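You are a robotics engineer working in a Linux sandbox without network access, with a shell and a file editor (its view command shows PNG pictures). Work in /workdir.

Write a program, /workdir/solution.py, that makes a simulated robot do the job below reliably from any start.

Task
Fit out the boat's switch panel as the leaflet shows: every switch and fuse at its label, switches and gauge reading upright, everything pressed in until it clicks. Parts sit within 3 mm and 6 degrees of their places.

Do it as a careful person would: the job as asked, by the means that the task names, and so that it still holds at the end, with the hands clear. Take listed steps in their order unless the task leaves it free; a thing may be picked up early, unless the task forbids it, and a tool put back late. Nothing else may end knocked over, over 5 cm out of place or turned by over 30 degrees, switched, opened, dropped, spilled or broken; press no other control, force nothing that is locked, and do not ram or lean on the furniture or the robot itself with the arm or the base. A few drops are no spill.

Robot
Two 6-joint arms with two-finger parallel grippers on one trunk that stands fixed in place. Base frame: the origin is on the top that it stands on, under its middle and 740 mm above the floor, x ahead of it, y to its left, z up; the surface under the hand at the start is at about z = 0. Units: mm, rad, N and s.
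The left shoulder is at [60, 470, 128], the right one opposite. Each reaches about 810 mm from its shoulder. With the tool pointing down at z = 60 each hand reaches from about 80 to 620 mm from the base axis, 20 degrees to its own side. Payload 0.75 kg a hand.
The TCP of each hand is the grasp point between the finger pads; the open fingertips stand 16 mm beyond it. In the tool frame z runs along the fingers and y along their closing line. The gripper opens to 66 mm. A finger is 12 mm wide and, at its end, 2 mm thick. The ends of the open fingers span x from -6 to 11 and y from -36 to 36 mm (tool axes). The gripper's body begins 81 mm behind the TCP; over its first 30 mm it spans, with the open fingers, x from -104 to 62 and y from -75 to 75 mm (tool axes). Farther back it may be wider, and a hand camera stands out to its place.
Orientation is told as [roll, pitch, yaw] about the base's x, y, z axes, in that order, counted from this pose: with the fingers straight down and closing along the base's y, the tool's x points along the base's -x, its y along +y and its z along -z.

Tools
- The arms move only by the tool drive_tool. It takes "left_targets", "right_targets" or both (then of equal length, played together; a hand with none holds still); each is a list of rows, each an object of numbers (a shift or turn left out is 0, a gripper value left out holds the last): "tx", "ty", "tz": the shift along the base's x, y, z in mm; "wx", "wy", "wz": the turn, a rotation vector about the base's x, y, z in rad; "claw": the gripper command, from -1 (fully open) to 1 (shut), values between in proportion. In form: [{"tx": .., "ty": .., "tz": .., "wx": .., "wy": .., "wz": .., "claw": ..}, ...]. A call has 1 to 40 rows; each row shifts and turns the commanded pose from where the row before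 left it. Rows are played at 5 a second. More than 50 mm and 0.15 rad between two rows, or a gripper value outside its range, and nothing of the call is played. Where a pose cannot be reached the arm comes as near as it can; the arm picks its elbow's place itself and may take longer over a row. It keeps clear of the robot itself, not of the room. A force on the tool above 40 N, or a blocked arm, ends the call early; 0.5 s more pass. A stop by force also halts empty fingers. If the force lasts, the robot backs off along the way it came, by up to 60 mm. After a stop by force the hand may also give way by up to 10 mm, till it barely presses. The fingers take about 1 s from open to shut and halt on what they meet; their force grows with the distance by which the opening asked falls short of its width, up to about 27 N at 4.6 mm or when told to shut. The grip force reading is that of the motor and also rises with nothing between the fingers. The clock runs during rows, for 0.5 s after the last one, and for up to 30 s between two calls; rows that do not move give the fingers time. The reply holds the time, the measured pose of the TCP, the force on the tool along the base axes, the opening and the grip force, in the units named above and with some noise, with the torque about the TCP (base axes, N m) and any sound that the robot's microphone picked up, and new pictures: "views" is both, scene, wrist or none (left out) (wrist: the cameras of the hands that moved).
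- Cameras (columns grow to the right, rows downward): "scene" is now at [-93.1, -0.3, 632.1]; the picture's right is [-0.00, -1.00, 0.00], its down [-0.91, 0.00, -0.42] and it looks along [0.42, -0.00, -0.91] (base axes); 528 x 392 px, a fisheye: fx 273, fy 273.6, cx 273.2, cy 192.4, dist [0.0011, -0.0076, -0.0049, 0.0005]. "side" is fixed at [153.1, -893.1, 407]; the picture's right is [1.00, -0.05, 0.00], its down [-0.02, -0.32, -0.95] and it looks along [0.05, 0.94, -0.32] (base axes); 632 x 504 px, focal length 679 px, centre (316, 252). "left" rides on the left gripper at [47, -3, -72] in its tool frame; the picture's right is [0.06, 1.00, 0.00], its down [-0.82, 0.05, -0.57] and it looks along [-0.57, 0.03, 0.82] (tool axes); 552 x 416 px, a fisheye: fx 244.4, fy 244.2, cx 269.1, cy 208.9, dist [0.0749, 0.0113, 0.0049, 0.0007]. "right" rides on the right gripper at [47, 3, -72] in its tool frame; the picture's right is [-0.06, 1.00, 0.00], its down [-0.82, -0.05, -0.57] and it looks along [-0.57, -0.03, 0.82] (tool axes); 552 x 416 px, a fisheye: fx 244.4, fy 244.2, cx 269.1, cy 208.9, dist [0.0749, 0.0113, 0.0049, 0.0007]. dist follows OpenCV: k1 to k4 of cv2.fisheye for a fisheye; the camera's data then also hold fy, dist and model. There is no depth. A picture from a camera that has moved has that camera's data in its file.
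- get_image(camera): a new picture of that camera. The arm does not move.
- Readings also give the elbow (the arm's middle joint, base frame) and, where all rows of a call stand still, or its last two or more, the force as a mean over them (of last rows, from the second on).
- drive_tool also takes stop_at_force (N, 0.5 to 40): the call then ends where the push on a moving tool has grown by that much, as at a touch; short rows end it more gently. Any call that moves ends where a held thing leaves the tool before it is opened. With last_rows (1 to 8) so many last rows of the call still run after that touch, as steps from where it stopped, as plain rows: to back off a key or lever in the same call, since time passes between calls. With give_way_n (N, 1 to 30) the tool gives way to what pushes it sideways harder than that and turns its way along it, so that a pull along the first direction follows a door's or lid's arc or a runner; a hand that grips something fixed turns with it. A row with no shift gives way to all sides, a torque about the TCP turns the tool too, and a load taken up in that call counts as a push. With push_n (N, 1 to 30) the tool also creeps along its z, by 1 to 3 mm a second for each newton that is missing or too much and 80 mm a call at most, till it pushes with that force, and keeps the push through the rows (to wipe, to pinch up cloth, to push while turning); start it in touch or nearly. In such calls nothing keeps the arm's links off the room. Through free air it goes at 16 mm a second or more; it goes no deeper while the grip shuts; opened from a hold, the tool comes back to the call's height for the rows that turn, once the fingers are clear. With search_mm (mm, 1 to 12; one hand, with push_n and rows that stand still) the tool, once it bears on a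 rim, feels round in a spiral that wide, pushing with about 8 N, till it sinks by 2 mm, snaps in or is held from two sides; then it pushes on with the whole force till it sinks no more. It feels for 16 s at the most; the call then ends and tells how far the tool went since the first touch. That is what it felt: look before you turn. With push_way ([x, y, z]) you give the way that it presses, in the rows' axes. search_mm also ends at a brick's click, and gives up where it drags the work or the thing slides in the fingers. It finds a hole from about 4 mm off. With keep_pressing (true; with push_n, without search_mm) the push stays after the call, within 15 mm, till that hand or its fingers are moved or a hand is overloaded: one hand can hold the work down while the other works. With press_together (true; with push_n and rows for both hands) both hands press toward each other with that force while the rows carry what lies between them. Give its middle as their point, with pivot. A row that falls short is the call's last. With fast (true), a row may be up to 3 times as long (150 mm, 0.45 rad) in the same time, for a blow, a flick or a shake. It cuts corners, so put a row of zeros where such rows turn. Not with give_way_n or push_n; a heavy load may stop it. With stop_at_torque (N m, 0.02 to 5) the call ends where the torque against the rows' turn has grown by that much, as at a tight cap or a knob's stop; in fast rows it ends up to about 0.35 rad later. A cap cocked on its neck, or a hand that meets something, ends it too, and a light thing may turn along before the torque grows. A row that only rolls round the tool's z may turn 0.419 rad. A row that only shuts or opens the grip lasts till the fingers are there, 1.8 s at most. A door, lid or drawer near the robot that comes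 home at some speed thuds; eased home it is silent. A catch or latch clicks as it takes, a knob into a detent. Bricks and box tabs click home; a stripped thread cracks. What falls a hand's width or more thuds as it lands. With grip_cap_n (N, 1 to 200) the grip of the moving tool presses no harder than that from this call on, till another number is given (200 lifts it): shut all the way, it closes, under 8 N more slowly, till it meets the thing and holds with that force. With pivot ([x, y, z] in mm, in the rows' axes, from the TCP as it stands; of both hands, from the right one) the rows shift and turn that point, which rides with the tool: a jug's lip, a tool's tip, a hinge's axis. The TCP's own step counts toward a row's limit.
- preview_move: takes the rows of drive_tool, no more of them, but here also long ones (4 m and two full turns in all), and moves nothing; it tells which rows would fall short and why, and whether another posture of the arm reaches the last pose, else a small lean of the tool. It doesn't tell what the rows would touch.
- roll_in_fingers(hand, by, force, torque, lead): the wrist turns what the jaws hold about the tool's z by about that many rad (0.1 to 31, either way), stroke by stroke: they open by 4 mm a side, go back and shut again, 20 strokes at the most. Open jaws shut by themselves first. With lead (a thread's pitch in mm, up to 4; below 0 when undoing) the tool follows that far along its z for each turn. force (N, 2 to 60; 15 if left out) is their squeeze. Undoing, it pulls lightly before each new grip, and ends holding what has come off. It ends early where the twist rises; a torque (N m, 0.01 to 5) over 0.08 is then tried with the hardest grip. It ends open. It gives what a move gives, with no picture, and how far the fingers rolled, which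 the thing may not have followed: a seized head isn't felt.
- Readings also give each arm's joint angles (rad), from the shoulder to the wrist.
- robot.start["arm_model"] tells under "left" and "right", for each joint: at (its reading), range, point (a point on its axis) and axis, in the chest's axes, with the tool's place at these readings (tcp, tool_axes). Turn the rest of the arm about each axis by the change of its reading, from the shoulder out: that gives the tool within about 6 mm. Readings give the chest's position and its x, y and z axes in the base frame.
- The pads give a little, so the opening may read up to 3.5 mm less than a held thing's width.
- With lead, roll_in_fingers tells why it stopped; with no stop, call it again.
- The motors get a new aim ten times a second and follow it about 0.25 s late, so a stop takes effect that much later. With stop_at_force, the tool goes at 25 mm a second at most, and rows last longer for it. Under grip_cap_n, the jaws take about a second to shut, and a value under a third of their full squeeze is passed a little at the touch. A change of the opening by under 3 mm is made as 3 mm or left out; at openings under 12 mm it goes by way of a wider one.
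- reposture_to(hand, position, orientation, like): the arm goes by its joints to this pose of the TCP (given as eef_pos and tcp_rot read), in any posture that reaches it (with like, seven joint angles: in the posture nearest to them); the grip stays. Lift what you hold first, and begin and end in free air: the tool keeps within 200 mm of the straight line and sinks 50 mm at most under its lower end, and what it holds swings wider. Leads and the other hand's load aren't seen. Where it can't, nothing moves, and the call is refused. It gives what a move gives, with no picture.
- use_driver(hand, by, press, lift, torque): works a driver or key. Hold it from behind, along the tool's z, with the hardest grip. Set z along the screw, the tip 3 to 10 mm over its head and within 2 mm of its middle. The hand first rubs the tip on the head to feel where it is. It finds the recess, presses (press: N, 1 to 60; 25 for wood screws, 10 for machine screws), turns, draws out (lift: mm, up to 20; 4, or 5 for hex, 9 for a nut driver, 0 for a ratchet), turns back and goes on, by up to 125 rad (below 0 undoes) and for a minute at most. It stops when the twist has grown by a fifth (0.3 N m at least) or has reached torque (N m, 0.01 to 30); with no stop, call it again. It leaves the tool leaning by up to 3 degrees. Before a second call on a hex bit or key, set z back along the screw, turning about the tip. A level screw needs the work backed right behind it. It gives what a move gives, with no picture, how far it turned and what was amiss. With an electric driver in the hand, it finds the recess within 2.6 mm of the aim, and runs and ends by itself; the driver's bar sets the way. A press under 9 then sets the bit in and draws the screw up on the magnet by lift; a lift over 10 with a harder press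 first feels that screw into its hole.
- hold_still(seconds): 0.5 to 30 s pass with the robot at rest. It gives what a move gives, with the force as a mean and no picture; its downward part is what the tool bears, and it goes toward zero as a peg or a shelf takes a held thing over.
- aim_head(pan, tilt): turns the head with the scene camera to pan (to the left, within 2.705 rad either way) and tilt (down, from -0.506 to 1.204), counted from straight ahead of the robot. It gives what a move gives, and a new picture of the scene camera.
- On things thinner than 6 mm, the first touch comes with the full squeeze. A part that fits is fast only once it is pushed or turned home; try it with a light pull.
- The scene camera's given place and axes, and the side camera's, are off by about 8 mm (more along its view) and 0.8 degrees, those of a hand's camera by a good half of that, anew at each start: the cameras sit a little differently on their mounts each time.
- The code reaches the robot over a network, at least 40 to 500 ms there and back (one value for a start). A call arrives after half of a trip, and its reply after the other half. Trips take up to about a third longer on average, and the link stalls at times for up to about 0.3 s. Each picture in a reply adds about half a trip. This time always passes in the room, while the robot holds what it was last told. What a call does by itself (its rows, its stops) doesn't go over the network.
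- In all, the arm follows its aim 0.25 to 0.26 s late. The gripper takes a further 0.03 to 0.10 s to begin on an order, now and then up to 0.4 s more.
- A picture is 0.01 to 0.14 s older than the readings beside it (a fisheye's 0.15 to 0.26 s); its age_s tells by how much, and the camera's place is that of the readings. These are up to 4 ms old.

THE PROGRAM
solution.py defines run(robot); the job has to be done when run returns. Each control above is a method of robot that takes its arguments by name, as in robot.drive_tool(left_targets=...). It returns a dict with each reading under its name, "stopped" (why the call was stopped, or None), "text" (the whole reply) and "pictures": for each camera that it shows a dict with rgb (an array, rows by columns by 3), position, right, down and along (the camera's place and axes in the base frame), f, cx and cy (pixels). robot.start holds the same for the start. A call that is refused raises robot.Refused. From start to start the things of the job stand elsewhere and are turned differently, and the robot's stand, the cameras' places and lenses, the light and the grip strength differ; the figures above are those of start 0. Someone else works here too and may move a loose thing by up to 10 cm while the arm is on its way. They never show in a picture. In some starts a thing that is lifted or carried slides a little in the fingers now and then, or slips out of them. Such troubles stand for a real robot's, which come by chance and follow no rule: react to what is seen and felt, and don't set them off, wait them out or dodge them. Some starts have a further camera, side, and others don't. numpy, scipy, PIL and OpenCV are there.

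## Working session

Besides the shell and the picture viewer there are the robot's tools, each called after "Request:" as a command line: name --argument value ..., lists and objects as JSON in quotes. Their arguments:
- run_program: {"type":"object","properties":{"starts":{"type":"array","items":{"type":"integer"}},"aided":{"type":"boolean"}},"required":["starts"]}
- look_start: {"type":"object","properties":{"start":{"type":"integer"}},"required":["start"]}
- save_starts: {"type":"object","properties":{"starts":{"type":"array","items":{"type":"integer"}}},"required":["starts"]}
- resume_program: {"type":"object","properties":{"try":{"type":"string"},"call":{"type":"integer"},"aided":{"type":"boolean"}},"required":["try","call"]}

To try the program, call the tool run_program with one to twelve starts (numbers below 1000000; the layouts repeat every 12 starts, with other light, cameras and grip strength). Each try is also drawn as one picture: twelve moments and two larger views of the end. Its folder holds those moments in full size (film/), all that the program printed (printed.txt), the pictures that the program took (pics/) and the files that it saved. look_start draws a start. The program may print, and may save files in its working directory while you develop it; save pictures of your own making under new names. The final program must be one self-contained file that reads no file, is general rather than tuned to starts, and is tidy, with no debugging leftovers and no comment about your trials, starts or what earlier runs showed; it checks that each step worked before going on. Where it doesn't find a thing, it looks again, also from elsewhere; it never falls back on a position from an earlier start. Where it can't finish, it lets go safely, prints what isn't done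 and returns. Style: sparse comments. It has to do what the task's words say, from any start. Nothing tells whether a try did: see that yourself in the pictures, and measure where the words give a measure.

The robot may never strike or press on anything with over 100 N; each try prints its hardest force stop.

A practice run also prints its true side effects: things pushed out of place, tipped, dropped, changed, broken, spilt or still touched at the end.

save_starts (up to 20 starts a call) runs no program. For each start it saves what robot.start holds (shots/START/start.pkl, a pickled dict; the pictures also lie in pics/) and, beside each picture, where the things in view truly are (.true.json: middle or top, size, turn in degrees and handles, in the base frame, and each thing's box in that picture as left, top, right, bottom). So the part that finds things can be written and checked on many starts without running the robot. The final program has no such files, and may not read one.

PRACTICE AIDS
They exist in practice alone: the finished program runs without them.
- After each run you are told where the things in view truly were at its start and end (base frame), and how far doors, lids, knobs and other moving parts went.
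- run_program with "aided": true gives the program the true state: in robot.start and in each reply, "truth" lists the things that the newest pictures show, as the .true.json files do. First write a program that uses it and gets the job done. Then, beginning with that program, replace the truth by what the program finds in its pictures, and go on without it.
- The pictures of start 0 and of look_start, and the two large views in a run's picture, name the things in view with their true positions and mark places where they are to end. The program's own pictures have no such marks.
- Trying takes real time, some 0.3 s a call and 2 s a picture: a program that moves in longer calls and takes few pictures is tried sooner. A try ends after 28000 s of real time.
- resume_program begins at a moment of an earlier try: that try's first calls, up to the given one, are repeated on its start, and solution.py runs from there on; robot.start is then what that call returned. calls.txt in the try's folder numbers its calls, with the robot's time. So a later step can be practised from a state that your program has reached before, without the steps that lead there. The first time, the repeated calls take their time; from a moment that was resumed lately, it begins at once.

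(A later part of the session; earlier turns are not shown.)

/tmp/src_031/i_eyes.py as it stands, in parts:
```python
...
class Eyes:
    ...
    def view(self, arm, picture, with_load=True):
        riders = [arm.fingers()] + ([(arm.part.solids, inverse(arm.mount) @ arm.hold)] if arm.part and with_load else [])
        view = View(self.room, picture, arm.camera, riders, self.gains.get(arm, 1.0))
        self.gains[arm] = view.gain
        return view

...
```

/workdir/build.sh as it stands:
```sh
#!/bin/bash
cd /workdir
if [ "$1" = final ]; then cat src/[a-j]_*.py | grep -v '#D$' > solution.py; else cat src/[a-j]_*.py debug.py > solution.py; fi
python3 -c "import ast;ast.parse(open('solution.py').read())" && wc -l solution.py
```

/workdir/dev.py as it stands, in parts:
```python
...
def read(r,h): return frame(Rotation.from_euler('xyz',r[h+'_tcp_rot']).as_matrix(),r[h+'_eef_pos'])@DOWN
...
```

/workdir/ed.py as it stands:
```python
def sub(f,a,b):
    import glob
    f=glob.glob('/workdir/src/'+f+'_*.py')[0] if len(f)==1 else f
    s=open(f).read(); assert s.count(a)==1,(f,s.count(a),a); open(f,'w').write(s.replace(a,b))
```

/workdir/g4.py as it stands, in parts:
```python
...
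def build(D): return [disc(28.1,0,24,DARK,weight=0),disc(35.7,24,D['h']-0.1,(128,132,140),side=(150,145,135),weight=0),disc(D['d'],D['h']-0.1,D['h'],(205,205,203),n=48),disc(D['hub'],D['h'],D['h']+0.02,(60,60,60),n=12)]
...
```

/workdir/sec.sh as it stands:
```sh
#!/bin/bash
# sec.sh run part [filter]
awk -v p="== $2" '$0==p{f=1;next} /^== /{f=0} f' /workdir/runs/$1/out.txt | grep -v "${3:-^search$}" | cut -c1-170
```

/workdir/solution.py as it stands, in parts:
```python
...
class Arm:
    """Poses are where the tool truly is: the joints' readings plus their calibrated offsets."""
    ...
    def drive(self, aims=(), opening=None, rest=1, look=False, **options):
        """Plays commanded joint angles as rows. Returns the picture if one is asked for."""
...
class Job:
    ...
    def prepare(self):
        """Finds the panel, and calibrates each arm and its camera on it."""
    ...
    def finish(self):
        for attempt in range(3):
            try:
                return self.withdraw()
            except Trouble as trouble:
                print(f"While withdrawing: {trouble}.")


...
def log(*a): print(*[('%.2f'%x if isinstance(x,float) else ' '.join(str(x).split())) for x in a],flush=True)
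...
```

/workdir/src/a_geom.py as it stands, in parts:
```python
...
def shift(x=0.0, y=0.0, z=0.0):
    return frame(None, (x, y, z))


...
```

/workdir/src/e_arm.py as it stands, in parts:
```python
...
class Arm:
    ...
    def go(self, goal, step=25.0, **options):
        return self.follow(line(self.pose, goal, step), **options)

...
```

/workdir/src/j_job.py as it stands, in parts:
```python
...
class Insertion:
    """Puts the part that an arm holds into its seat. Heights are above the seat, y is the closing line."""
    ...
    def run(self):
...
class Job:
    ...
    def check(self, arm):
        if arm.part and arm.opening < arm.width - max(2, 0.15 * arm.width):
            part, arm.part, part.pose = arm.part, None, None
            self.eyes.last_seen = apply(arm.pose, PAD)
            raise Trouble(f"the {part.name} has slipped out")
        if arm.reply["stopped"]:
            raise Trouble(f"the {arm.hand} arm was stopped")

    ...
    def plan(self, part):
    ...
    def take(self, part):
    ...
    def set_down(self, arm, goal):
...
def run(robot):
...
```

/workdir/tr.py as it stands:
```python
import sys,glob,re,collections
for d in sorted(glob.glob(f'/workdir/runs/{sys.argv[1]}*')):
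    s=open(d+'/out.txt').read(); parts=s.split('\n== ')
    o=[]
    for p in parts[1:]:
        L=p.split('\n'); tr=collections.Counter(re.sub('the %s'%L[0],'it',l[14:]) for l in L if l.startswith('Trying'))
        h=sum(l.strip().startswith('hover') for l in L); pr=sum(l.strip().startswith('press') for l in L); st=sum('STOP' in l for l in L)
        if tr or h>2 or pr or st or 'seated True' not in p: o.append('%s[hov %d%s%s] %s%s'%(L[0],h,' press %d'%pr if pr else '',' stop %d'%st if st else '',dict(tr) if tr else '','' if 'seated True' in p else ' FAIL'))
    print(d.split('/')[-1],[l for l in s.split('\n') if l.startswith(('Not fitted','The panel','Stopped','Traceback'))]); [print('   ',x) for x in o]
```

```bash
cd /workdir && export OMP_NUM_THREADS=1; python3 - <<'E'
from ed import sub
sub('i','''        slotted = isinstance(part, Fuse) and self.room.slotted(part.pose)
        if not slotted''','''        if score < 0.55:  # where its colours deceive, its edges may still show it unmoved
            fit = view.fit(part, part.pose)
            score, pose = (0.55, view.camera @ fit.pose) if fit.quality > 0.6 else (score, pose)
        slotted = isinstance(part, Fuse) and self.room.slotted(part.pose)
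        if not slotted''')
sub('f','''        self.seat, self.grips, self.looks = shift(*seat), [], None
''','''        self.seat, self.grips, self.looks = shift(*seat), [], None
        self.plan, self.failures = None, []  # the last plan for it, and those that went wrong
''')
sub('g','''def plan_for(room, arms, part):''','''def shunning(part, arm, grip):
    """A grip costs more the more often it has gone wrong."""
    alike = [plan.arm is arm and np.trace(plan.grip.pose[:3, :3].T @ grip.pose[:3, :3]) > 2.94 for plan in part.failures]
    return max(0, sum(alike) - 1)


def plan_for(room, arms, part):''')
sub('g','''        refused = set()
''','''        costs += [[shunning(part, arm, grip) for grip in grips] for arm in arms]
        refused = set()
''')
E
cat d1.py; (python3 d1.py 0 1 2 3 4 5 6 7 8 9 10 11 > /tmp/d1a.txt 2>&1 &) ; python3 d1.py 12 13 14 15 16 17 18 19 20 21 22 23 > /tmp/d1b.txt 2>&1; sleep 10; cat /tmp/d1a.txt /tmp/d1b.txt | cut -c1-200
```

```text
from dev import *
from p1 import truths,tname
import time
for s in map(int,sys.argv[1:]):
    S=pickle.load(open(f'shots/{s}/start.pkl','rb')); T=truths(s); room=Room([(60,470,128),(60,-470,128)]); pic=Picture(S['pictures']['scene']); t0=time.time()
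    room.panel=find_panel(pic)[1]; f=Fit(pic,PANEL,inverse(pic.pose)@room.panel,spread(15,15,15,.015,.015,.015)); v=View(room,pic,room.panel@inverse(f.pose))
    sc,L=find_leaflet(v); t=T.get('switch panel leaflet'); o=['leaf %.2f'%sc+(str(np.round(vector_of(inverse(flat(*t['centre'][:2],np.radians(t['yaw']))@shift(y=-96.5))@L)*DEG)[[0,1,5]]) if t else str(L[:2,3].round()))]; room.leaflet=L
    for p in [room.stand]+room.parts[:5]+room.parts[10:]+room.parts[5:10]:
        q,X=v.find(p); t=T.get(tname(p))
        if X is None or t is None: o.append(p.name[:3]+' none'); continue
        e=np.linalg.norm(apply(X,p.centre)-t['centre']); dy=abs(wrap(np.degrees(yaw_of(X))-t['yaw'],180))*(not p.round)
        o.append('%s %.2f%s'%(p.name[:3],q,'(%d,%d,%d)'%(e,dy,np.degrees(tilt_of(X))) if e>14 or dy>12 or abs(np.degrees(tilt_of(X))-t['tilt'])>15 else ''))
        if q>.45 and 'fuse' not in p.name[-4:]: p.pose=X
    print(s,'%.0fs'%(time.time()-t0),' '.join(o),flush=True)
0 9s leaf 0.59[ 1.  9. -3.] fus 0.62 red 0.77 whi 0.83 blu 0.81 gre 0.72 yel 0.78 gau 0.90 out 0.82 dus 0.75 ora 0.52 pur 0.21 red 0.50(260,4,89) yel 0.53 blu 0.39(180,4,89)
1 9s leaf 0.56[ 1. 16. -0.] fus 0.54 red 0.76 whi 0.79 blu 0.80 gre 0.72 yel 0.81 gau 0.94 out 0.84 dus 0.84 ora 0.55 pur 0.12(307,6,90) red 0.37(242,12,90) yel 0.52 blu 0.33(154,6,90)
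2 9s leaf 0.54[-14.  -3.  -1.] fus 0.56 red 0.76 whi 0.81 blu 0.82 gre 0.70 yel 0.77 gau 0.93 out 0.84 dus 0.73 ora 0.49 pur 0.18 red 0.40(241,14,90) yel 0.29(227,14,89) blu 0.31(177,14,89)
3 9s leaf 0.61[-7. -9. -1.] fus 0.60 red 0.78 whi 0.82 blu 0.83 gre 0.79 yel 0.79 gau 0.93 out 0.83 dus 0.83 ora 0.68 pur 0.29 red 0.34(233,3,90) yel 0.68 blu 0.39(159,2,89)
4 10s leaf 0.59[-5. 11. -0.] fus 0.50(15,0,0) red 0.79 whi 0.78 blu 0.75 gre 0.76 yel 0.80 gau 0.92(15,0,0) out 0.73(18,0,83) dus 0.90(17,0,0) ora 0.62(16,0,0) pur 0.19(17,0,0) red 0.47(220,3,90) yel 
5 9s leaf 0.70[-0. -7. -1.] fus 0.64 red 0.76 whi 0.78 blu 0.84 gre 0.78 yel 0.74 gau 0.93 out 0.89 dus 0.86 ora 0.60 pur 0.12 red 0.44(242,18,89) yel 0.47 blu 0.36(163,0,90)
6 10s leaf 0.54[-73. -35.] fus 0.57 red 0.77 whi 0.79(15,3,0) blu 0.82(17,2,0) gre 0.72 yel 0.71 gau 0.95 out 0.82 dus 0.86 ora 0.42(324,7,89) pur 0.05 red 0.26(250,8,89) yel 0.46(205,7,90) blu 0.34(1
7 10s leaf 0.84[-18.  10.  -0.] fus 0.60(19,0,0) red 0.79 whi 0.87 blu 0.83(15,0,0) gre 0.72(16,0,0) yel 0.80 gau 0.93(17,0,0) out 0.87(19,0,0) dus 0.86(21,0,0) ora 0.56(18,1,0) pur 0.27(19,0,0) red 0
8 9s leaf 0.65[ 6. -0. -0.] fus 0.55 red 0.81 whi 0.81 blu 0.86 gre 0.76 yel 0.79 gau 0.92 out 0.92 dus 0.90 ora 0.64 pur 0.14 red 0.25 yel 0.78 blu 0.40(160,8,90)
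9 9s leaf 0.52[-113.  -15.] fus 0.58 red 0.73 whi 0.86 blu 0.82 gre 0.66 yel 0.74 gau 0.94 out 0.87 dus 0.88 ora 0.56 pur 0.27 red 0.29(249,6,90) yel 0.44 blu 0.53
10 8s leaf 0.83[ 7.  0. -1.] fus 0.64 red 0.78 whi 0.86 blu 0.77 gre 0.70 yel 0.78 gau 0.92 out 0.88 dus 0.86 ora 0.67 pur 0.38 red none yel 0.63 blu 0.42
11 9s leaf 0.62[ 6.  7. -2.] fus 0.57 red 0.74 whi 0.88 blu 0.80(14,1,0) gre 0.62 yel 0.73(14,4,0) gau 0.93 out 0.81(14,0,0) dus 0.76(14,0,0) ora 0.57(15,0,0) pur 0.15(287,4,90) red 0.47(214,5,90) yel
12 9s leaf 0.86[12.  5. -1.] fus 0.64 red 0.77 whi 0.83 blu 0.81 gre 0.69 yel 0.77 gau 0.92 out 0.83 dus 0.83 ora 0.59 pur 0.18 red 0.53(247,3,90) yel 0.54 blu 0.36(165,3,90)
13 9s leaf 0.69[ 2. -0. -2.] fus 0.58 red 0.78 whi 0.81 blu 0.82 gre 0.77 yel 0.81 gau 0.93 out 0.83 dus 0.87 ora 0.57 pur 0.13(298,5,90) red 0.49(226,5,90) yel 0.73 blu 0.38
14 9s leaf 0.57[ 9. 10. -2.] fus 0.56 red 0.79(17,0,0) whi 0.85(16,0,0) blu 0.82(16,2,0) gre 0.62(14,1,0) yel 0.78(16,4,0) gau 0.93 out 0.89 dus 0.86 ora 0.50 pur 0.14 red 0.49(234,14,89) yel 0.46 blu
15 9s leaf 0.71[-8.  7. -0.] fus 0.55 red 0.75 whi 0.72 blu 0.80 gre 0.79 yel 0.76 gau 0.90 out 0.87 dus 0.80 ora 0.63 pur 0.40 red 0.53(231,1,89) yel 0.64 blu 0.33(156,15,89)
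16 10s leaf 0.55[-6. -6. -4.] fus 0.52 red 0.78 whi 0.75 blu 0.77 gre 0.79 yel 0.76 gau 0.88 out 0.70 dus 0.83 ora 0.50 pur 0.28 red 0.44(231,19,89) yel 0.53 blu 0.42
17 9s leaf 0.76[ 1. -5. -1.] fus 0.62 red 0.78 whi 0.78 blu 0.85 gre 0.83 yel 0.79 gau 0.90 out 0.92 dus 0.88 ora 0.68 pur 0.25 red 0.32(245,0,89) yel 0.61 blu 0.45
18 9s leaf 0.54[-80. -18.] fus 0.60 red 0.75 whi 0.86 blu 0.82 gre 0.74 yel 0.71 gau 0.94 out 0.84 dus 0.88 ora 0.43(318,8,90) pur 0.05 red 0.37(250,8,90) yel 0.48 blu 0.31(161,7,91)
19 9s leaf 0.83[-4. -1. -3.] fus 0.57 red 0.78 whi 0.90 blu 0.78 gre 0.70 yel 0.81 gau 0.93 out 0.86 dus 0.84 ora 0.79 pur 0.21 red 0.46(258,5,90) yel 0.57 blu 0.30
20 9s leaf 0.63[10. -1. -1.] fus 0.56 red 0.79 whi 0.79 blu 0.86 gre 0.79 yel 0.77 gau 0.91 out 0.91 dus 0.89 ora 0.68 pur 0.20 red 0.43(225,8,89) yel 0.67 blu 0.52
21 9s leaf 0.50[-114.   -7.] fus 0.57 red 0.68 whi 0.81 blu 0.85 gre 0.68 yel 0.79 gau 0.94 out 0.90 dus 0.88 ora 0.50(309,6,89) pur 0.13 red 0.39(242,6,90) yel 0.43(188,6,90) blu 0.27(155,6,90)
22 8s leaf 0.84[-14. -11.  -1.] fus 0.62(15,0,0) red 0.75(14,1,0) whi 0.89 blu 0.78(14,0,0) gre 0.72(15,1,0) yel 0.79(15,1,0) gau 0.93 out 0.87(14,0,0) dus 0.84(14,0,0) ora 0.69 pur 0.32 red 0.41(238,
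23 9s leaf 0.74[11.  9. -0.] fus 0.57 red 0.78 whi 0.90 blu 0.83 gre 0.70 yel 0.80 gau 0.94 out 0.86 dus 0.82 ora 0.52 pur 0.28 red 0.46(214,4,90) yel 0.51(14,0,0) blu 0.38(139,4,90)
```

```bash
cd /workdir && python3 - <<'E'
from ed import sub
sub('j','''    def plan(self, part):
        plan = plan_for(self.room, self.arms, part)
''','''    def plan(self, part):
        plan = part.plan = plan_for(self.room, self.arms, part)
''')
sub('j','''        arm.go(shift(z=36) @ arm.pose, 6, rest=2)
        self.check(arm)
        return plan
''','''        arm.go(shift(z=36) @ arm.pose, 6, rest=2)
        self.check(arm)
''')
sub('j','''        self.eyes.last_seen, plan, troubled, pressed = None, None, False, False
''','''        self.eyes.last_seen, troubled, pressed = None, False, False
''')
sub('j','''                troubled, held = False, plan and plan.arm.part
''','''                troubled, held = False, any(arm.part is part for arm in self.arms)
''')
sub('j','''                    plan, pressed = plan if held else self.take(part), False
                    if plan.to_seat:
                        Insertion(self, plan).run()
                    else:
                        self.set_down(plan.arm, plan.goal)
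''','''                    pressed = False
                    if not held:
                        self.take(part)
                    if part.plan.to_seat:
                        Insertion(self, part.plan).run()
                    else:
                        self.set_down(part.plan.arm, part.plan.goal)
''')
sub('j','''                print(f"Trying again: {trouble}.")
''','''                print(f"Trying again: {trouble}.")
                part.failures += [part.plan] if part.plan else []
''')
E
for r in runs/03[01]*; do awk -v r=$(basename $r) '/^== /{p=$2" "$3} /SLID|LOOSE/{print r,p,$0}' $r/out.txt; done | cut -c1-150
```

```text
030_start14 white switch hold SLID 4.2 q 0.80 like 0.92 merit 6.57 [ 0. -0.1 0.2 0.1 0.5 0. ]
030_start19 red fuse hold LOOSE q 0.74 like 0.62 merit 4.82 [-2.6 0.3 0.2 0.4 -0.2 -0.7]
031_start100 yellow switch hold SLID 2.8 q 0.63 like 0.38 merit 4.92 [-0.9 0. 0.1 0. 1.2 -0. ]
031_start103 orange fuse hold LOOSE q 0.54 like 0.51 merit 3.93 [ 0.1 -0.2 -0.7 0.2 -3.9 -0.5]
031_start104 yellow switch hold SLID 3.2 q 0.76 like 0.71 merit 6.08 [-0.5 0. 0.1 -0.3 0.4 0.1]
031_start107 orange fuse hold LOOSE q 0.58 like 0.33 merit 3.75 [-0.1 -0.3 -0.5 -0.1 -3.9 -0.2]
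031_start108 orange fuse hold LOOSE q 0.57 like 0.47 merit 3.99 [-0.2 0.1 -0.3 -0.1 -2.7 0.2]
```

```bash
cd /workdir && ./build.sh
```

```text
1890 solution.py
```

Request:
run_program --starts '[100,101,112,116,117,123]'

```text
start 100: the program ran to its end; ended at 1081 s after 693 calls; force stops 0; side effects: none; picture: runs/032_start100/film.png
truly, at the start (base frame, mm): red rocker switch middle [62.0, 230.0, 18.0], turned -123.0 degrees; white rocker switch middle [73.0, 99.0, 18.0], turned -129.0 degrees; blue rocker switch middle [301.0, 117.0, 18.0], turned -80.0 degrees; green rocker switch middle [204.0, 139.0, 18.0], turned -85.0 degrees; yellow rocker switch middle [384.0, 163.0, 18.0], turned -98.0 degrees; orange fuse middle [275.0, -236.0, 17.0], turned -93.0 degrees; purple fuse middle [343.0, -239.0, 17.0], turned -93.0 degrees; red fuse middle [207.0, -232.0, 17.0], turned -93.0 degrees; yellow fuse middle [309.0, -237.0, 17.0], turned -93.0 degrees; blue fuse middle [241.0, -234.0, 17.0], turned -93.0 degrees; volt gauge middle [42.0, -247.0, 17.0], turned -49.0 degrees; power outlet middle [156.0, -345.0, 17.0], turned -51.0 degrees; rubber dust cap middle [415.0, -318.0, 12.0], turned -99.0 degrees; switch panel leaflet middle [545.0, 28.0, 133.0], turned -96.0 degrees; fuse stand middle [275.0, -236.0, 7.0], turned -3.0 degrees
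truly, at the end (base frame, mm): red rocker switch middle [225.0, 72.0, 46.0], turned -90.0 degrees; white rocker switch middle [225.0, 30.0, 46.0], turned -90.0 degrees; blue rocker switch middle [225.0, -12.0, 46.0], turned -90.0 degrees; green rocker switch middle [225.0, -54.0, 46.0], turned -90.0 degrees; yellow rocker switch middle [225.0, -96.0, 46.0], turned -90.0 degrees; orange fuse middle [183.0, 72.0, 59.0], turned -91.0 degrees; purple fuse middle [183.0, 30.0, 59.0], turned -90.0 degrees; red fuse middle [183.0, -12.0, 59.0], turned -90.0 degrees; yellow fuse middle [183.0, -54.0, 59.0], turned -90.0 degrees; blue fuse middle [183.0, -96.0, 59.0], turned -90.0 degrees; volt gauge middle [244.0, -148.0, 41.0], turned -90.0 degrees; power outlet middle [186.0, -148.0, 38.0], turned -164.0 degrees; rubber dust cap middle [186.0, -148.0, 61.0], turned 81.0 degrees; fuse stand middle [276.0, -234.0, 7.0], turned -3.0 degrees; motor rotor middle [235.0, -840.0, 50.0], turned -80.0 degrees

start 101: the program ran to its end; ended at 960 s after 600 calls; force stops 0; side effects: none; picture: runs/032_start101/film.png
truly, at the start (base frame, mm): red rocker switch middle [47.0, 262.0, 18.0], turned -85.0 degrees; white rocker switch middle [0.0, 216.0, 18.0], turned -99.0 degrees; blue rocker switch middle [156.0, 317.0, 18.0], turned -88.0 degrees; green rocker switch middle [118.0, 211.0, 18.0], turned -113.0 degrees; yellow rocker switch middle [304.0, 216.0, 18.0], turned -74.0 degrees; orange fuse middle [158.0, -201.0, 17.0], turned -90.0 degrees; purple fuse middle [226.0, -201.0, 17.0], turned -90.0 degrees; red fuse middle [90.0, -201.0, 17.0], turned -90.0 degrees; yellow fuse middle [192.0, -201.0, 17.0], turned -90.0 degrees; blue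 fuse middle [124.0, -201.0, 17.0], turned -90.0 degrees; volt gauge middle [-6.0, -164.0, 17.0], turned -116.0 degrees; power outlet middle [84.0, -320.0, 20.0], turned -96.0 degrees; rubber dust cap middle [204.0, -306.0, 12.0], turned -117.0 degrees; switch panel leaflet middle [448.0, -77.0, 133.0], turned -80.0 degrees; fuse stand middle [158.0, -201.0, 7.0], turned 0.0 degrees
truly, at the end (base frame, mm): red rocker switch middle [175.0, 122.0, 46.0], turned -90.0 degrees; white rocker switch middle [175.0, 80.0, 46.0], turned -89.0 degrees; blue rocker switch middle [175.0, 38.0, 46.0], turned -90.0 degrees; green rocker switch middle [175.0, -4.0, 46.0], turned -90.0 degrees; yellow rocker switch middle [175.0, -46.0, 46.0], turned -90.0 degrees; orange fuse middle [133.0, 122.0, 59.0], turned -90.0 degrees; purple fuse middle [133.0, 80.0, 59.0], turned -90.0 degrees; red fuse middle [133.0, 38.0, 59.0], turned -90.0 degrees; yellow fuse middle [133.0, -4.0, 59.0], turned -90.0 degrees; blue fuse middle [133.0, -46.0, 59.0], turned -90.0 degrees; volt gauge middle [194.0, -98.0, 41.0], turned -90.0 degrees; power outlet middle [136.0, -98.0, 38.0], turned 86.0 degrees; rubber dust cap middle [136.0, -98.0, 61.0], turned 33.0 degrees; fuse stand middle [158.0, -199.0, 7.0], turned 0.0 degrees; motor rotor middle [185.0, -790.0, 50.0], turned -80.0 degrees; switch panel leaflet middle [448.0, -77.0, 133.0], turned -80.0 degrees

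start 112: the program ran to its end; ended at 979 s after 601 calls; force stops 0; side effects: none; picture: runs/032_start112/film.png
truly, at the start (base frame, mm): red rocker switch middle [62.0, 230.0, 18.0], turned -123.0 degrees; white rocker switch middle [73.0, 99.0, 18.0], turned -129.0 degrees; blue rocker switch middle [301.0, 117.0, 18.0], turned -80.0 degrees; green rocker switch middle [204.0, 139.0, 18.0], turned -85.0 degrees; yellow rocker switch middle [384.0, 163.0, 18.0], turned -98.0 degrees; orange fuse middle [275.0, -236.0, 17.0], turned -93.0 degrees; purple fuse middle [343.0, -239.0, 17.0], turned -93.0 degrees; red fuse middle [207.0, -232.0, 17.0], turned -93.0 degrees; yellow fuse middle [309.0, -237.0, 17.0], turned -93.0 degrees; blue fuse middle [241.0, -234.0, 17.0], turned -93.0 degrees; volt gauge middle [42.0, -247.0, 17.0], turned -49.0 degrees; power outlet middle [156.0, -345.0, 17.0], turned -51.0 degrees; rubber dust cap middle [415.0, -318.0, 12.0], turned -99.0 degrees; switch panel leaflet middle [545.0, 28.0, 133.0], turned -96.0 degrees; fuse stand middle [275.0, -236.0, 7.0], turned -3.0 degrees
truly, at the end (base frame, mm): red rocker switch middle [225.0, 72.0, 46.0], turned -90.0 degrees; white rocker switch middle [225.0, 30.0, 46.0], turned -90.0 degrees; blue rocker switch middle [225.0, -12.0, 46.0], turned -90.0 degrees; green rocker switch middle [225.0, -54.0, 46.0], turned -90.0 degrees; yellow rocker switch middle [225.0, -96.0, 46.0], turned -90.0 degrees; orange fuse middle [183.0, 72.0, 59.0], turned -90.0 degrees; purple fuse middle [183.0, 30.0, 59.0], turned -90.0 degrees; red fuse middle [183.0, -12.0, 59.0], turned -90.0 degrees; yellow fuse middle [183.0, -54.0, 59.0], turned -90.0 degrees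; blue fuse middle [183.0, -96.0, 59.0], turned -90.0 degrees; volt gauge middle [244.0, -148.0, 41.0], turned -90.0 degrees; power outlet middle [186.0, -148.0, 38.0], turned 16.0 degrees; rubber dust cap middle [186.0, -148.0, 61.0], turned 34.0 degrees; fuse stand middle [277.0, -236.0, 7.0], turned -3.0 degrees; motor rotor middle [235.0, -840.0, 50.0], turned -80.0 degrees

start 116: the program ran to its end; ended at 1199 s after 607 calls; force stops 0; side effects: none; picture: runs/032_start116/film.png
truly, at the start (base frame, mm): red rocker switch middle [24.0, 207.0, 18.0], turned -68.0 degrees; white rocker switch middle [23.0, 146.0, 18.0], turned -94.0 degrees; blue rocker switch middle [107.0, 245.0, 18.0], turned -109.0 degrees; green rocker switch middle [185.0, 216.0, 18.0], turned -108.0 degrees; yellow rocker switch middle [294.0, 97.0, 18.0], turned -57.0 degrees; orange fuse middle [207.0, -195.0, 17.0], turned -99.0 degrees; purple fuse middle [274.0, -206.0, 17.0], turned -99.0 degrees; red fuse middle [140.0, -184.0, 17.0], turned -99.0 degrees; yellow fuse middle [240.0, -200.0, 17.0], turned -99.0 degrees; blue fuse middle [173.0, -189.0, 17.0], turned -99.0 degrees; volt gauge middle [61.0, -169.0, 17.0], turned -70.0 degrees; power outlet middle [54.0, -269.0, 20.0], turned -62.0 degrees; rubber dust cap middle [136.0, -333.0, 12.0], turned -95.0 degrees; switch panel leaflet middle [497.0, -37.0, 133.0], turned -97.0 degrees; fuse stand middle [207.0, -195.0, 7.0], turned -9.0 degrees
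truly, at the end (base frame, mm): red rocker switch middle [175.0, 122.0, 46.0], turned -90.0 degrees; white rocker switch middle [175.0, 80.0, 46.0], turned -90.0 degrees; blue rocker switch middle [175.0, 38.0, 46.0], turned -90.0 degrees; green rocker switch middle [175.0, -4.0, 46.0], turned -90.0 degrees; yellow rocker switch middle [175.0, -46.0, 46.0], turned -90.0 degrees; orange fuse middle [133.0, 122.0, 59.0], turned -90.0 degrees; purple fuse middle [133.0, 80.0, 59.0], turned -90.0 degrees; red fuse middle [133.0, 38.0, 59.0], turned -90.0 degrees; yellow fuse middle [133.0, -4.0, 59.0], turned -91.0 degrees; blue fuse middle [133.0, -46.0, 59.0], turned -91.0 degrees; volt gauge middle [194.0, -98.0, 41.0], turned -91.0 degrees; power outlet middle [136.0, -98.0, 38.0], turned 72.0 degrees; rubber dust cap middle [136.0, -98.0, 61.0], turned -20.0 degrees; fuse stand middle [212.0, -193.0, 7.0], turned -9.0 degrees; motor rotor middle [185.0, -790.0, 50.0], turned -80.0 degrees; rotor holder middle [185.0, -820.0, 10.0], turned -90.0 degrees

start 117: the program ran to its end; ended at 885 s after 588 calls; force stops 0; side effects: none; picture: runs/032_start117/film.png
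truly, at the start (base frame, mm): red rocker switch middle [190.0, -283.0, 18.0], turned 91.0 degrees; white rocker switch middle [305.0, -112.0, 18.0], turned 109.0 degrees; blue rocker switch middle [180.0, -233.0, 18.0], turned 122.0 degrees; green rocker switch middle [229.0, -107.0, 18.0], turned 103.0 degrees; yellow rocker switch middle [87.0, -226.0, 18.0], turned 63.0 degrees; orange fuse middle [174.0, 188.0, 17.0], turned 96.0 degrees; purple fuse middle [106.0, 181.0, 17.0], turned 96.0 degrees; red fuse middle [241.0, 195.0, 17.0], turned 96.0 degrees; yellow fuse middle [140.0, 185.0, 17.0], turned 96.0 degrees; blue fuse middle [208.0, 192.0, 17.0], turned 96.0 degrees; volt gauge middle [200.0, 267.0, 17.0], turned 64.0 degrees; power outlet middle [-5.0, 226.0, 20.0], turned 124.0 degrees; rubber dust cap middle [85.0, 267.0, 12.0], turned 70.0 degrees; fuse stand middle [174.0, 188.0, 7.0], turned -174.0 degrees
truly, at the end (base frame, mm): red rocker switch middle [125.0, -122.0, 46.0], turned 90.0 degrees; white rocker switch middle [125.0, -80.0, 46.0], turned 90.0 degrees; blue rocker switch middle [125.0, -38.0, 46.0], turned 90.0 degrees; green rocker switch middle [125.0, 4.0, 46.0], turned 90.0 degrees; yellow rocker switch middle [125.0, 46.0, 46.0], turned 90.0 degrees; orange fuse middle [167.0, -122.0, 59.0], turned 90.0 degrees; purple fuse middle [167.0, -80.0, 59.0], turned 90.0 degrees; red fuse middle [167.0, -38.0, 59.0], turned 90.0 degrees; yellow fuse middle [167.0, 4.0, 59.0], turned 91.0 degrees; blue fuse middle [167.0, 46.0, 59.0], turned 90.0 degrees; volt gauge middle [106.0, 98.0, 41.0], turned 88.0 degrees; power outlet middle [164.0, 98.0, 38.0], turned -87.0 degrees; rubber dust cap middle [164.0, 98.0, 61.0], turned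 -66.0 degrees; fuse stand middle [172.0, 189.0, 7.0], turned -174.0 degrees; motor rotor middle [115.0, 790.0, 50.0], turned 100.0 degrees

start 123: the program ran to its end; ended at 974 s after 605 calls; force stops 0; side effects: none; picture: runs/032_start123/film.png
truly, at the start (base frame, mm): red rocker switch middle [35.0, 196.0, 18.0], turned -93.0 degrees; white rocker switch middle [-3.0, 147.0, 18.0], turned -69.0 degrees; blue rocker switch middle [143.0, 278.0, 18.0], turned -93.0 degrees; green rocker switch middle [118.0, 223.0, 18.0], turned -86.0 degrees; yellow rocker switch middle [273.0, 129.0, 18.0], turned -113.0 degrees; orange fuse middle [189.0, -191.0, 17.0], turned -93.0 degrees; purple fuse middle [257.0, -194.0, 17.0], turned -93.0 degrees; red fuse middle [121.0, -188.0, 17.0], turned -93.0 degrees; yellow fuse middle [223.0, -192.0, 17.0], turned -93.0 degrees; blue fuse middle [155.0, -189.0, 17.0], turned -93.0 degrees; volt gauge middle [46.0, -222.0, 17.0], turned -58.0 degrees; power outlet middle [100.0, -312.0, 20.0], turned -78.0 degrees; rubber dust cap middle [260.0, -280.0, 12.0], turned -87.0 degrees; switch panel leaflet middle [467.0, -39.0, 133.0], turned -90.0 degrees; fuse stand middle [189.0, -191.0, 7.0], turned -3.0 degrees
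truly, at the end (base frame, mm): red rocker switch middle [175.0, 122.0, 46.0], turned -90.0 degrees; white rocker switch middle [175.0, 80.0, 46.0], turned -90.0 degrees; blue rocker switch middle [175.0, 38.0, 46.0], turned -90.0 degrees; green rocker switch middle [175.0, -4.0, 46.0], turned -90.0 degrees; yellow rocker switch middle [175.0, -46.0, 46.0], turned -90.0 degrees; orange fuse middle [133.0, 122.0, 59.0], turned -90.0 degrees; purple fuse middle [133.0, 80.0, 59.0], turned -90.0 degrees; red fuse middle [133.0, 38.0, 59.0], turned -90.0 degrees; yellow fuse middle [133.0, -4.0, 59.0], turned -91.0 degrees; blue fuse middle [133.0, -46.0, 59.0], turned -90.0 degrees; volt gauge middle [194.0, -98.0, 41.0], turned -90.0 degrees; power outlet middle [136.0, -98.0, 38.0], turned 70.0 degrees; rubber dust cap middle [136.0, -98.0, 61.0], turned -179.0 degrees; fuse stand middle [189.0, -192.0, 7.0], turned -3.0 degrees; motor rotor middle [185.0, -790.0, 50.0], turned -80.0 degrees; rotor holder middle [185.0, -820.0, 10.0], turned -90.0 degrees
```

```bash
cd /workdir; python3 tr.py 032; ./build.sh final && cp solution.py /workdir/good_032.py; ./build.sh; ./sec.sh 032_start117 gauge "^search" | tail -12; ./sec.sh 032_start116 "orange fuse" | head -30
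```

```text
032_start100 ['The panel is fitted out.']
032_start101 ['The panel is fitted out.']
032_start112 ['The panel is fitted out.']
    green switch[hov 1 press 3] 
032_start116 ['The panel is fitted out.']
    outlet[hov 1 press 3] 
032_start117 ['The panel is fitted out.']
032_start123 ['The panel is fitted out.']
    outlet[hov 1 press 2] 
1826 solution.py
1890 solution.py
 hover [ 0.8 -0.5 30.4 -5.3 0.1 0.5] -3
 dip [-0.9 -0.3 19.1 -5.9 1.6 0.7] 2
 push [ 0. 2. -4.] [-1.3 -0.5 11. -4.8 1.4 -0.9] 1
 deep [ 0.1 -0.1 1.8 0.1 0.2 0.1] 7
 push [ 0 0 -6] [ 0.1 -0. 1.1 0.1 0.1 0.1] 13
 push [ 0 0 -10] [ 0.3 -0.1 1. 0.1 -0. 0.1] 19
 push [ 0 0 -14] [ 0.2 -0.1 0.9 0.1 -0. -0.1] 21
*** snap 770.70
 push [ 0 0 -18] [ 0.4 0.1 -0.3 -0.1 -0. -0. ] 22
panel q 0.72 sup 194 [0. 0.3 0.2 0.1 0.1 0.1]
sits q 0.97 rate 0.86 marks 0.85 [-0.3 -0.1 0. 0.1 -0.1 -1.5]
seated True True
search orange fuse 0.89 yellow fuse 0.87 blue fuse 0.86 purple fuse 0.59 red fuse 0.58
plan right 180 0.40 19.20 True True [131.8 122.8 49. ] 0
pre 0.88 [ 0.2 -0.6 -0. 0. 0. -3.7]
plan right 180 0.40 19.20 True True [131.8 122.8 49. ] 0
pre 0.91 [-0. -0.4 -0.1 -0. -0. 2.2]
grip 3.70 [-0.1 -0.2 0.2 0.2 -0. -0. ]
hold firm q 0.65 like 0.22 merit 3.18 [-0.4 0.1 -0. 0. -0. 0. ]
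hold loose q 0.60 like 0.29 merit 3.25 [-0.3 0.1 0.2 0.1 -3.3 -0.1]
panel q 0.85 sup 326 [-0.4 1.2 0. 0.1 -0.1 -0. ]
hold firm q 0.86 like 0.80 merit 5.40 [ 0.2 0.1 -0.1 0.2 -0.2 0. ]
 hover [ 1.2 -0.3 14. -0.1 -0.3 1.3] 0
 dip [1. 0.2 6. 0. 0.3 1.4] 4
 push [ 0. 0. -4.] [ 1. 0.2 4.9 0.1 -0.1 0.5] 12
 push [ 0 0 -6] [-0.1 0.2 3.9 0.1 0.1 0.5] 9
 push [ 0 0 -6] [-0.1 0.2 3.9 0.1 0.1 0.5] 11
 push [ 0 0 -10] [-0.7 0.4 2.7 0. 0.2 0.6] 15
 push [ 0 0 -14] [-0.6 0.3 2.7 -0.2 0.2 0.5] 17
*** snap 608.90
 push [ 6. 0. -14.] [-0.2 0.3 0.1 0. 0.1 0.1] 19
panel q 0.91 sup 303 [-0.4 0.3 -0.1 -0.1 -0. -0. ]
sits q 0.63 rate 0.82 marks 0.00 [-0.2 0.2 0.1 -0.1 -0.1 2.1]
seated True True
```

```bash
cd /workdir && cat src/b_vision.py | sed -n 150,240p; cat > inject.py <<'E'
# practice only: lets parts fall, to try the recovery
DROPS=dict(__DROPS__); ONLY=__ONLY__
_follow=Arm.follow
def follow(self,poses,free=True,**o):
    p=self.part
    if p and p.name in DROPS and len(poses)>8 and traceback.extract_stack(limit=3)[-2].name=='travel':
        n=int(DROPS.pop(p.name)*(len(poses)-1))+1
        _follow(self,poses[:n]); log('DROP at',(self.pose@self.hold)[:3,3]); self.drive(opening=min(66,self.opening+12),rest=4); self.drive(opening=0,rest=6)
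        poses=poses[n:] or poses[-1:]
    return _follow(self,poses,free,**o)
Arm.follow=follow
def _run(robot):
    job=Job(robot); job.prepare()
    for part in job.room.parts:
        if not ONLY or any(w in part.name for w in ONLY):
            try: job.fit(part)
            except Trouble as t: print('GAVE UP',t)
    job.finish(); print('Not fitted:',[p.name for p in job.room.parts if not p.seated])
E
cat > inj.sh <<'E'
#!/bin/bash
cd /workdir; ./build.sh >/dev/null; sed "s/__DROPS__/$1/; s/__ONLY__/$2/" inject.py >> solution.py; python3 -c "import ast;ast.parse(open('solution.py').read())"
E
chmod +x inj.sh; ./inj.sh "{'red switch':0,'white switch':0.2,'blue switch':0.5,'green switch':0.8,'yellow switch':1,'gauge':0.1,'outlet':0.3,'dust cap':0.2}" "['switch','gauge','outlet','cap']"; tail -20 solution.py | head -4
```

```text
                    found.append((points, ways, np.full(len(points), body.weight)))
        points, ways, weight = (np.concatenate(x) for x in zip(*found))
        seen = apply(pose, points)
        keep = picture.shows(picture.project(seen), 6)
        keep[keep] = render(scene, unit(seen[keep]), up, ground)[0] > np.linalg.norm(seen[keep], axis=1) - 0.6
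        points, ways, weight = points[keep], ways[keep], weight[keep]
        self.picture, self.points, self.weight = picture, points, weight
        if len(points) == 0:
            return
        pixels = picture.project(apply(pose, points))
        along = unit(picture.project(apply(pose, points + 0.1 * ways)) - pixels)
        across = along[:, ::-1] * (1, -1)

        def line(half):
            return pixels[:, None] + np.arange(-half + 0.25, half, 0.5)[:, None] * across[:, None]

        colours = render(scene, picture.rays(line(6)).reshape(-1, 3), up, ground)[1].reshape(len(points), -1, 3)
        tints = tint(colours[:, 11:13])
        tinted = np.linalg.norm(tints[:, 1] - tints[:, 0], axis=1) > 0.27
        white = (colours[:, 11:13].min((1, 2)) > 90) & (np.ptp(unit(colours[:, 11:13]), axis=1).max(1) < 1e-4)
        shaded = ~tinted & (np.linalg.norm(tints, axis=2).min(1) > 0.35) | white  # such edges come and go with the light

        def features(rgb):
            return np.where(tinted[:, None, None], 130 * (tint(rgb) + 0.25 * np.log(rgb + 30).mean(2, keepdims=True)), rgb)

        middle = np.linalg.norm(np.diff(features(colours[:, 11:13]), axis=1)[:, 0], axis=1) * ~shaded
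        blurred = gaussian_filter1d(colours ** 2.2, 1.35, 1, mode="nearest") ** (1 / 2.2)  # lenses blur light
        model = np.diff(gaussian_filter1d(features(blurred), 1.2, 1, mode="nearest"), axis=1)[:, 4:-4]
        real = sum(picture.sample(line(reach + 4) + k * along[:, None]) for k in (-1.5, 0, 1.5)) / 3
        real = np.diff(gaussian_filter1d(features(np.maximum(real, 0)), 1.0, 1, mode="nearest"), axis=1)
        window = np.exp(-0.5 * (np.arange(-7, 8) / 3.6) ** 2)
        windows = np.lib.stride_tricks.sliding_window_view(real, 15, axis=1)
        overlap = np.einsum("nsck,nkc,k->ns", windows, model, window)
        energy = convolve1d(np.sum(real ** 2, 2), window, axis=1)[:, 7:-7]
        expected = np.sum(model ** 2, 2) @ window
        score = overlap / np.sqrt((energy + 0.15 * expected[:, None] + 8) * (expected[:, None] + 1e-6))
        score *= np.minimum(1, 1.6 * np.sqrt((expected[:, None] + 8) / (energy + 8))) ** 0.5
        keep = middle > 18
        self.points, self.pixels, self.across = points[keep], pixels[keep], across[keep]
        self.weight = (weight * np.minimum(1, middle / 90))[keep]
        self.score, self.overlap, self.reach = score[keep], overlap[keep], reach

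    def offsets(self, pose):
        return np.sum((self.picture.project(apply(pose, self.points)) - self.pixels) * self.across, 1)

    def match(self, pose, width):
        """For each edge point: how far off the nearest good match lies, and how good it is."""
        now, steps = self.offsets(pose), np.arange(-self.reach, self.reach + 0.25, 0.5)
        peak = np.zeros(self.score.shape, bool)
        peak[:, 1:-1] = (self.overlap[:, 1:-1] >= self.overlap[:, 2:]) & (self.overlap[:, 1:-1] > self.overlap[:, :-2])
        good = peak * np.clip((self.score - 0.4) / 0.4, 0, 1)
        k = np.clip((good / (1 + ((steps - now[:, None]) / width) ** 2)).argmax(1), 1, len(steps) - 2)
        rows = np.arange(len(k))
        a, b, c = (self.overlap[rows, k + j] for j in (-1, 0, 1))
        return steps[k] + 0.25 * np.clip((c - a) / (2 * b - a - c + 1e-9), -1, 1) - now, good[rows, k]


class Fit:
    """A model's pose in the camera's frame, from a guess and its covariance (in the model's frame)."""

    def __init__(self, picture, solids, guess, covariance, others=(), up=None, ground=(165, 160, 140),
                 reaches=(8, 4, 3), start=None):
        up = guess[:3, 2] if up is None else up
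        prior = np.linalg.inv(covariance)
        self.pose, self.quality, self.support = guess if start is None else start, 0.0, 0.0
        self.information = np.zeros((6, 6))
        for reach in reaches:
            edges = Edges(picture, solids, self.pose, others, up, ground, reach, 4.0 + reach * 0.6)
            if len(edges.points) < 5:
                self.quality = self.support = 0.0
                return
            base = edges.offsets(self.pose)
            slopes = np.array([(edges.offsets(self.pose @ pose_of(d)) - base) / d.sum()
                               for d in np.diag([0.05] * 3 + [0.001] * 3)]).T
            for width in np.geomspace(reach * 0.6, max(0.7, reach * 0.2), 5):
                error, good = edges.match(self.pose, width)
                weight = edges.weight * good / (1 + (error / width) ** 2) ** 2
                self.information = (slopes.T * weight) @ slopes / max(width, 0.8) ** 2
                pull = (slopes.T * weight) @ error / max(width, 0.8) ** 2
                pull += prior @ vector_of(inverse(self.pose) @ guess)
                self.pose = self.pose @ pose_of(np.linalg.solve(self.information + prior, pull))
        error, good = edges.match(self.pose, 1.0)
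        self.edges, self.error, self.weight = edges, error, weight
        self.support = np.sum(edges.weight * good * (np.abs(error) < 1.2))
        self.quality = self.support / edges.weight.sum()
        self.covariance = np.linalg.inv(self.information + prior)

        finally: pickle.dump(KEPT,open('log.pkl','wb')); pickle.dump(TRACE,open('trace.pkl','wb')); [print('ODD',len(v),v[:8],k) for k,v in ODD.items() if len(v)<50]; print('cpu',round(time.process_time()-t0))
    sys.stdout=sys.__stdout__
# practice only: lets parts fall, to try the recovery
DROPS=dict({'red switch':0,'white switch':0.2,'blue switch':0.5,'green switch':0.8,'yellow switch':1,'gauge':0.1,'outlet':0.3,'dust cap':0.2}); ONLY=['switch','gauge','outlet','cap']
```

Request:
run_program --starts '[0,5]' --aided true

```text
start 0: the program ran to its end; ended at 2330 s after 1237 calls; force stops 6, the hardest at 46 N; side effects: none; picture: runs/033_start0/film.png
truly, at the start (base frame, mm): red rocker switch middle [89.0, 114.0, 18.0], turned -53.0 degrees; white rocker switch middle [100.0, 169.0, 18.0], turned -85.0 degrees; blue rocker switch middle [118.0, 238.0, 18.0], turned -56.0 degrees; green rocker switch middle [321.0, 84.0, 18.0], turned -105.0 degrees; yellow rocker switch middle [329.0, 135.0, 18.0], turned -108.0 degrees; orange fuse middle [214.0, -266.0, 17.0], turned -94.0 degrees; purple fuse middle [281.0, -271.0, 17.0], turned -94.0 degrees; red fuse middle [146.0, -262.0, 17.0], turned -94.0 degrees; yellow fuse middle [248.0, -269.0, 17.0], turned -94.0 degrees; blue fuse middle [180.0, -264.0, 17.0], turned -94.0 degrees; volt gauge middle [164.0, -344.0, 17.0], turned -104.0 degrees; power outlet middle [223.0, -339.0, 20.0], turned -101.0 degrees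; rubber dust cap middle [336.0, -349.0, 12.0], turned -66.0 degrees; switch panel leaflet middle [488.0, -34.0, 133.0], turned -96.0 degrees; fuse stand middle [214.0, -266.0, 7.0], turned -4.0 degrees
truly, at the end (base frame, mm): red rocker switch middle [225.0, 72.0, 46.0], turned -90.0 degrees; white rocker switch middle [225.0, 30.0, 46.0], turned -90.0 degrees; blue rocker switch middle [225.0, -12.0, 46.0], turned -90.0 degrees; green rocker switch middle [225.0, -54.0, 46.0], turned -90.0 degrees; yellow rocker switch middle [225.0, -96.0, 46.0], turned -90.0 degrees; orange fuse middle [214.0, -266.0, 17.0], turned -94.0 degrees; purple fuse middle [281.0, -271.0, 17.0], turned -94.0 degrees; red fuse middle [146.0, -262.0, 17.0], turned -94.0 degrees; yellow fuse middle [248.0, -268.0, 17.0], turned -94.0 degrees; blue fuse middle [180.0, -264.0, 17.0], turned -94.0 degrees; volt gauge middle [244.0, -148.0, 41.0], turned -90.0 degrees; power outlet middle [188.0, -155.0, 61.0], turned 127.0 degrees; rubber dust cap middle [55.0, -128.0, 12.0], turned 174.0 degrees; fuse stand middle [214.0, -266.0, 7.0], turned -4.0 degrees; motor rotor middle [235.0, -840.0, 50.0], turned -80.0 degrees

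start 5: the program ran to its end; ended at 3878 s after 2012 calls; force stops 2, the hardest at 46 N; side effects: none; picture: runs/033_start5/film.png
truly, at the start (base frame, mm): red rocker switch middle [47.0, 262.0, 18.0], turned -85.0 degrees; white rocker switch middle [0.0, 216.0, 18.0], turned -99.0 degrees; blue rocker switch middle [156.0, 317.0, 18.0], turned -88.0 degrees; green rocker switch middle [118.0, 211.0, 18.0], turned -113.0 degrees; yellow rocker switch middle [304.0, 216.0, 18.0], turned -74.0 degrees; orange fuse middle [158.0, -201.0, 17.0], turned -90.0 degrees; purple fuse middle [226.0, -201.0, 17.0], turned -90.0 degrees; red fuse middle [90.0, -201.0, 17.0], turned -90.0 degrees; yellow fuse middle [192.0, -201.0, 17.0], turned -90.0 degrees; blue fuse middle [124.0, -201.0, 17.0], turned -90.0 degrees; volt gauge middle [-6.0, -164.0, 17.0], turned -116.0 degrees; power outlet middle [84.0, -320.0, 20.0], turned -96.0 degrees; rubber dust cap middle [204.0, -306.0, 12.0], turned -117.0 degrees; switch panel leaflet middle [448.0, -77.0, 133.0], turned -80.0 degrees; fuse stand middle [158.0, -201.0, 7.0], turned 0.0 degrees
truly, at the end (base frame, mm):
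```

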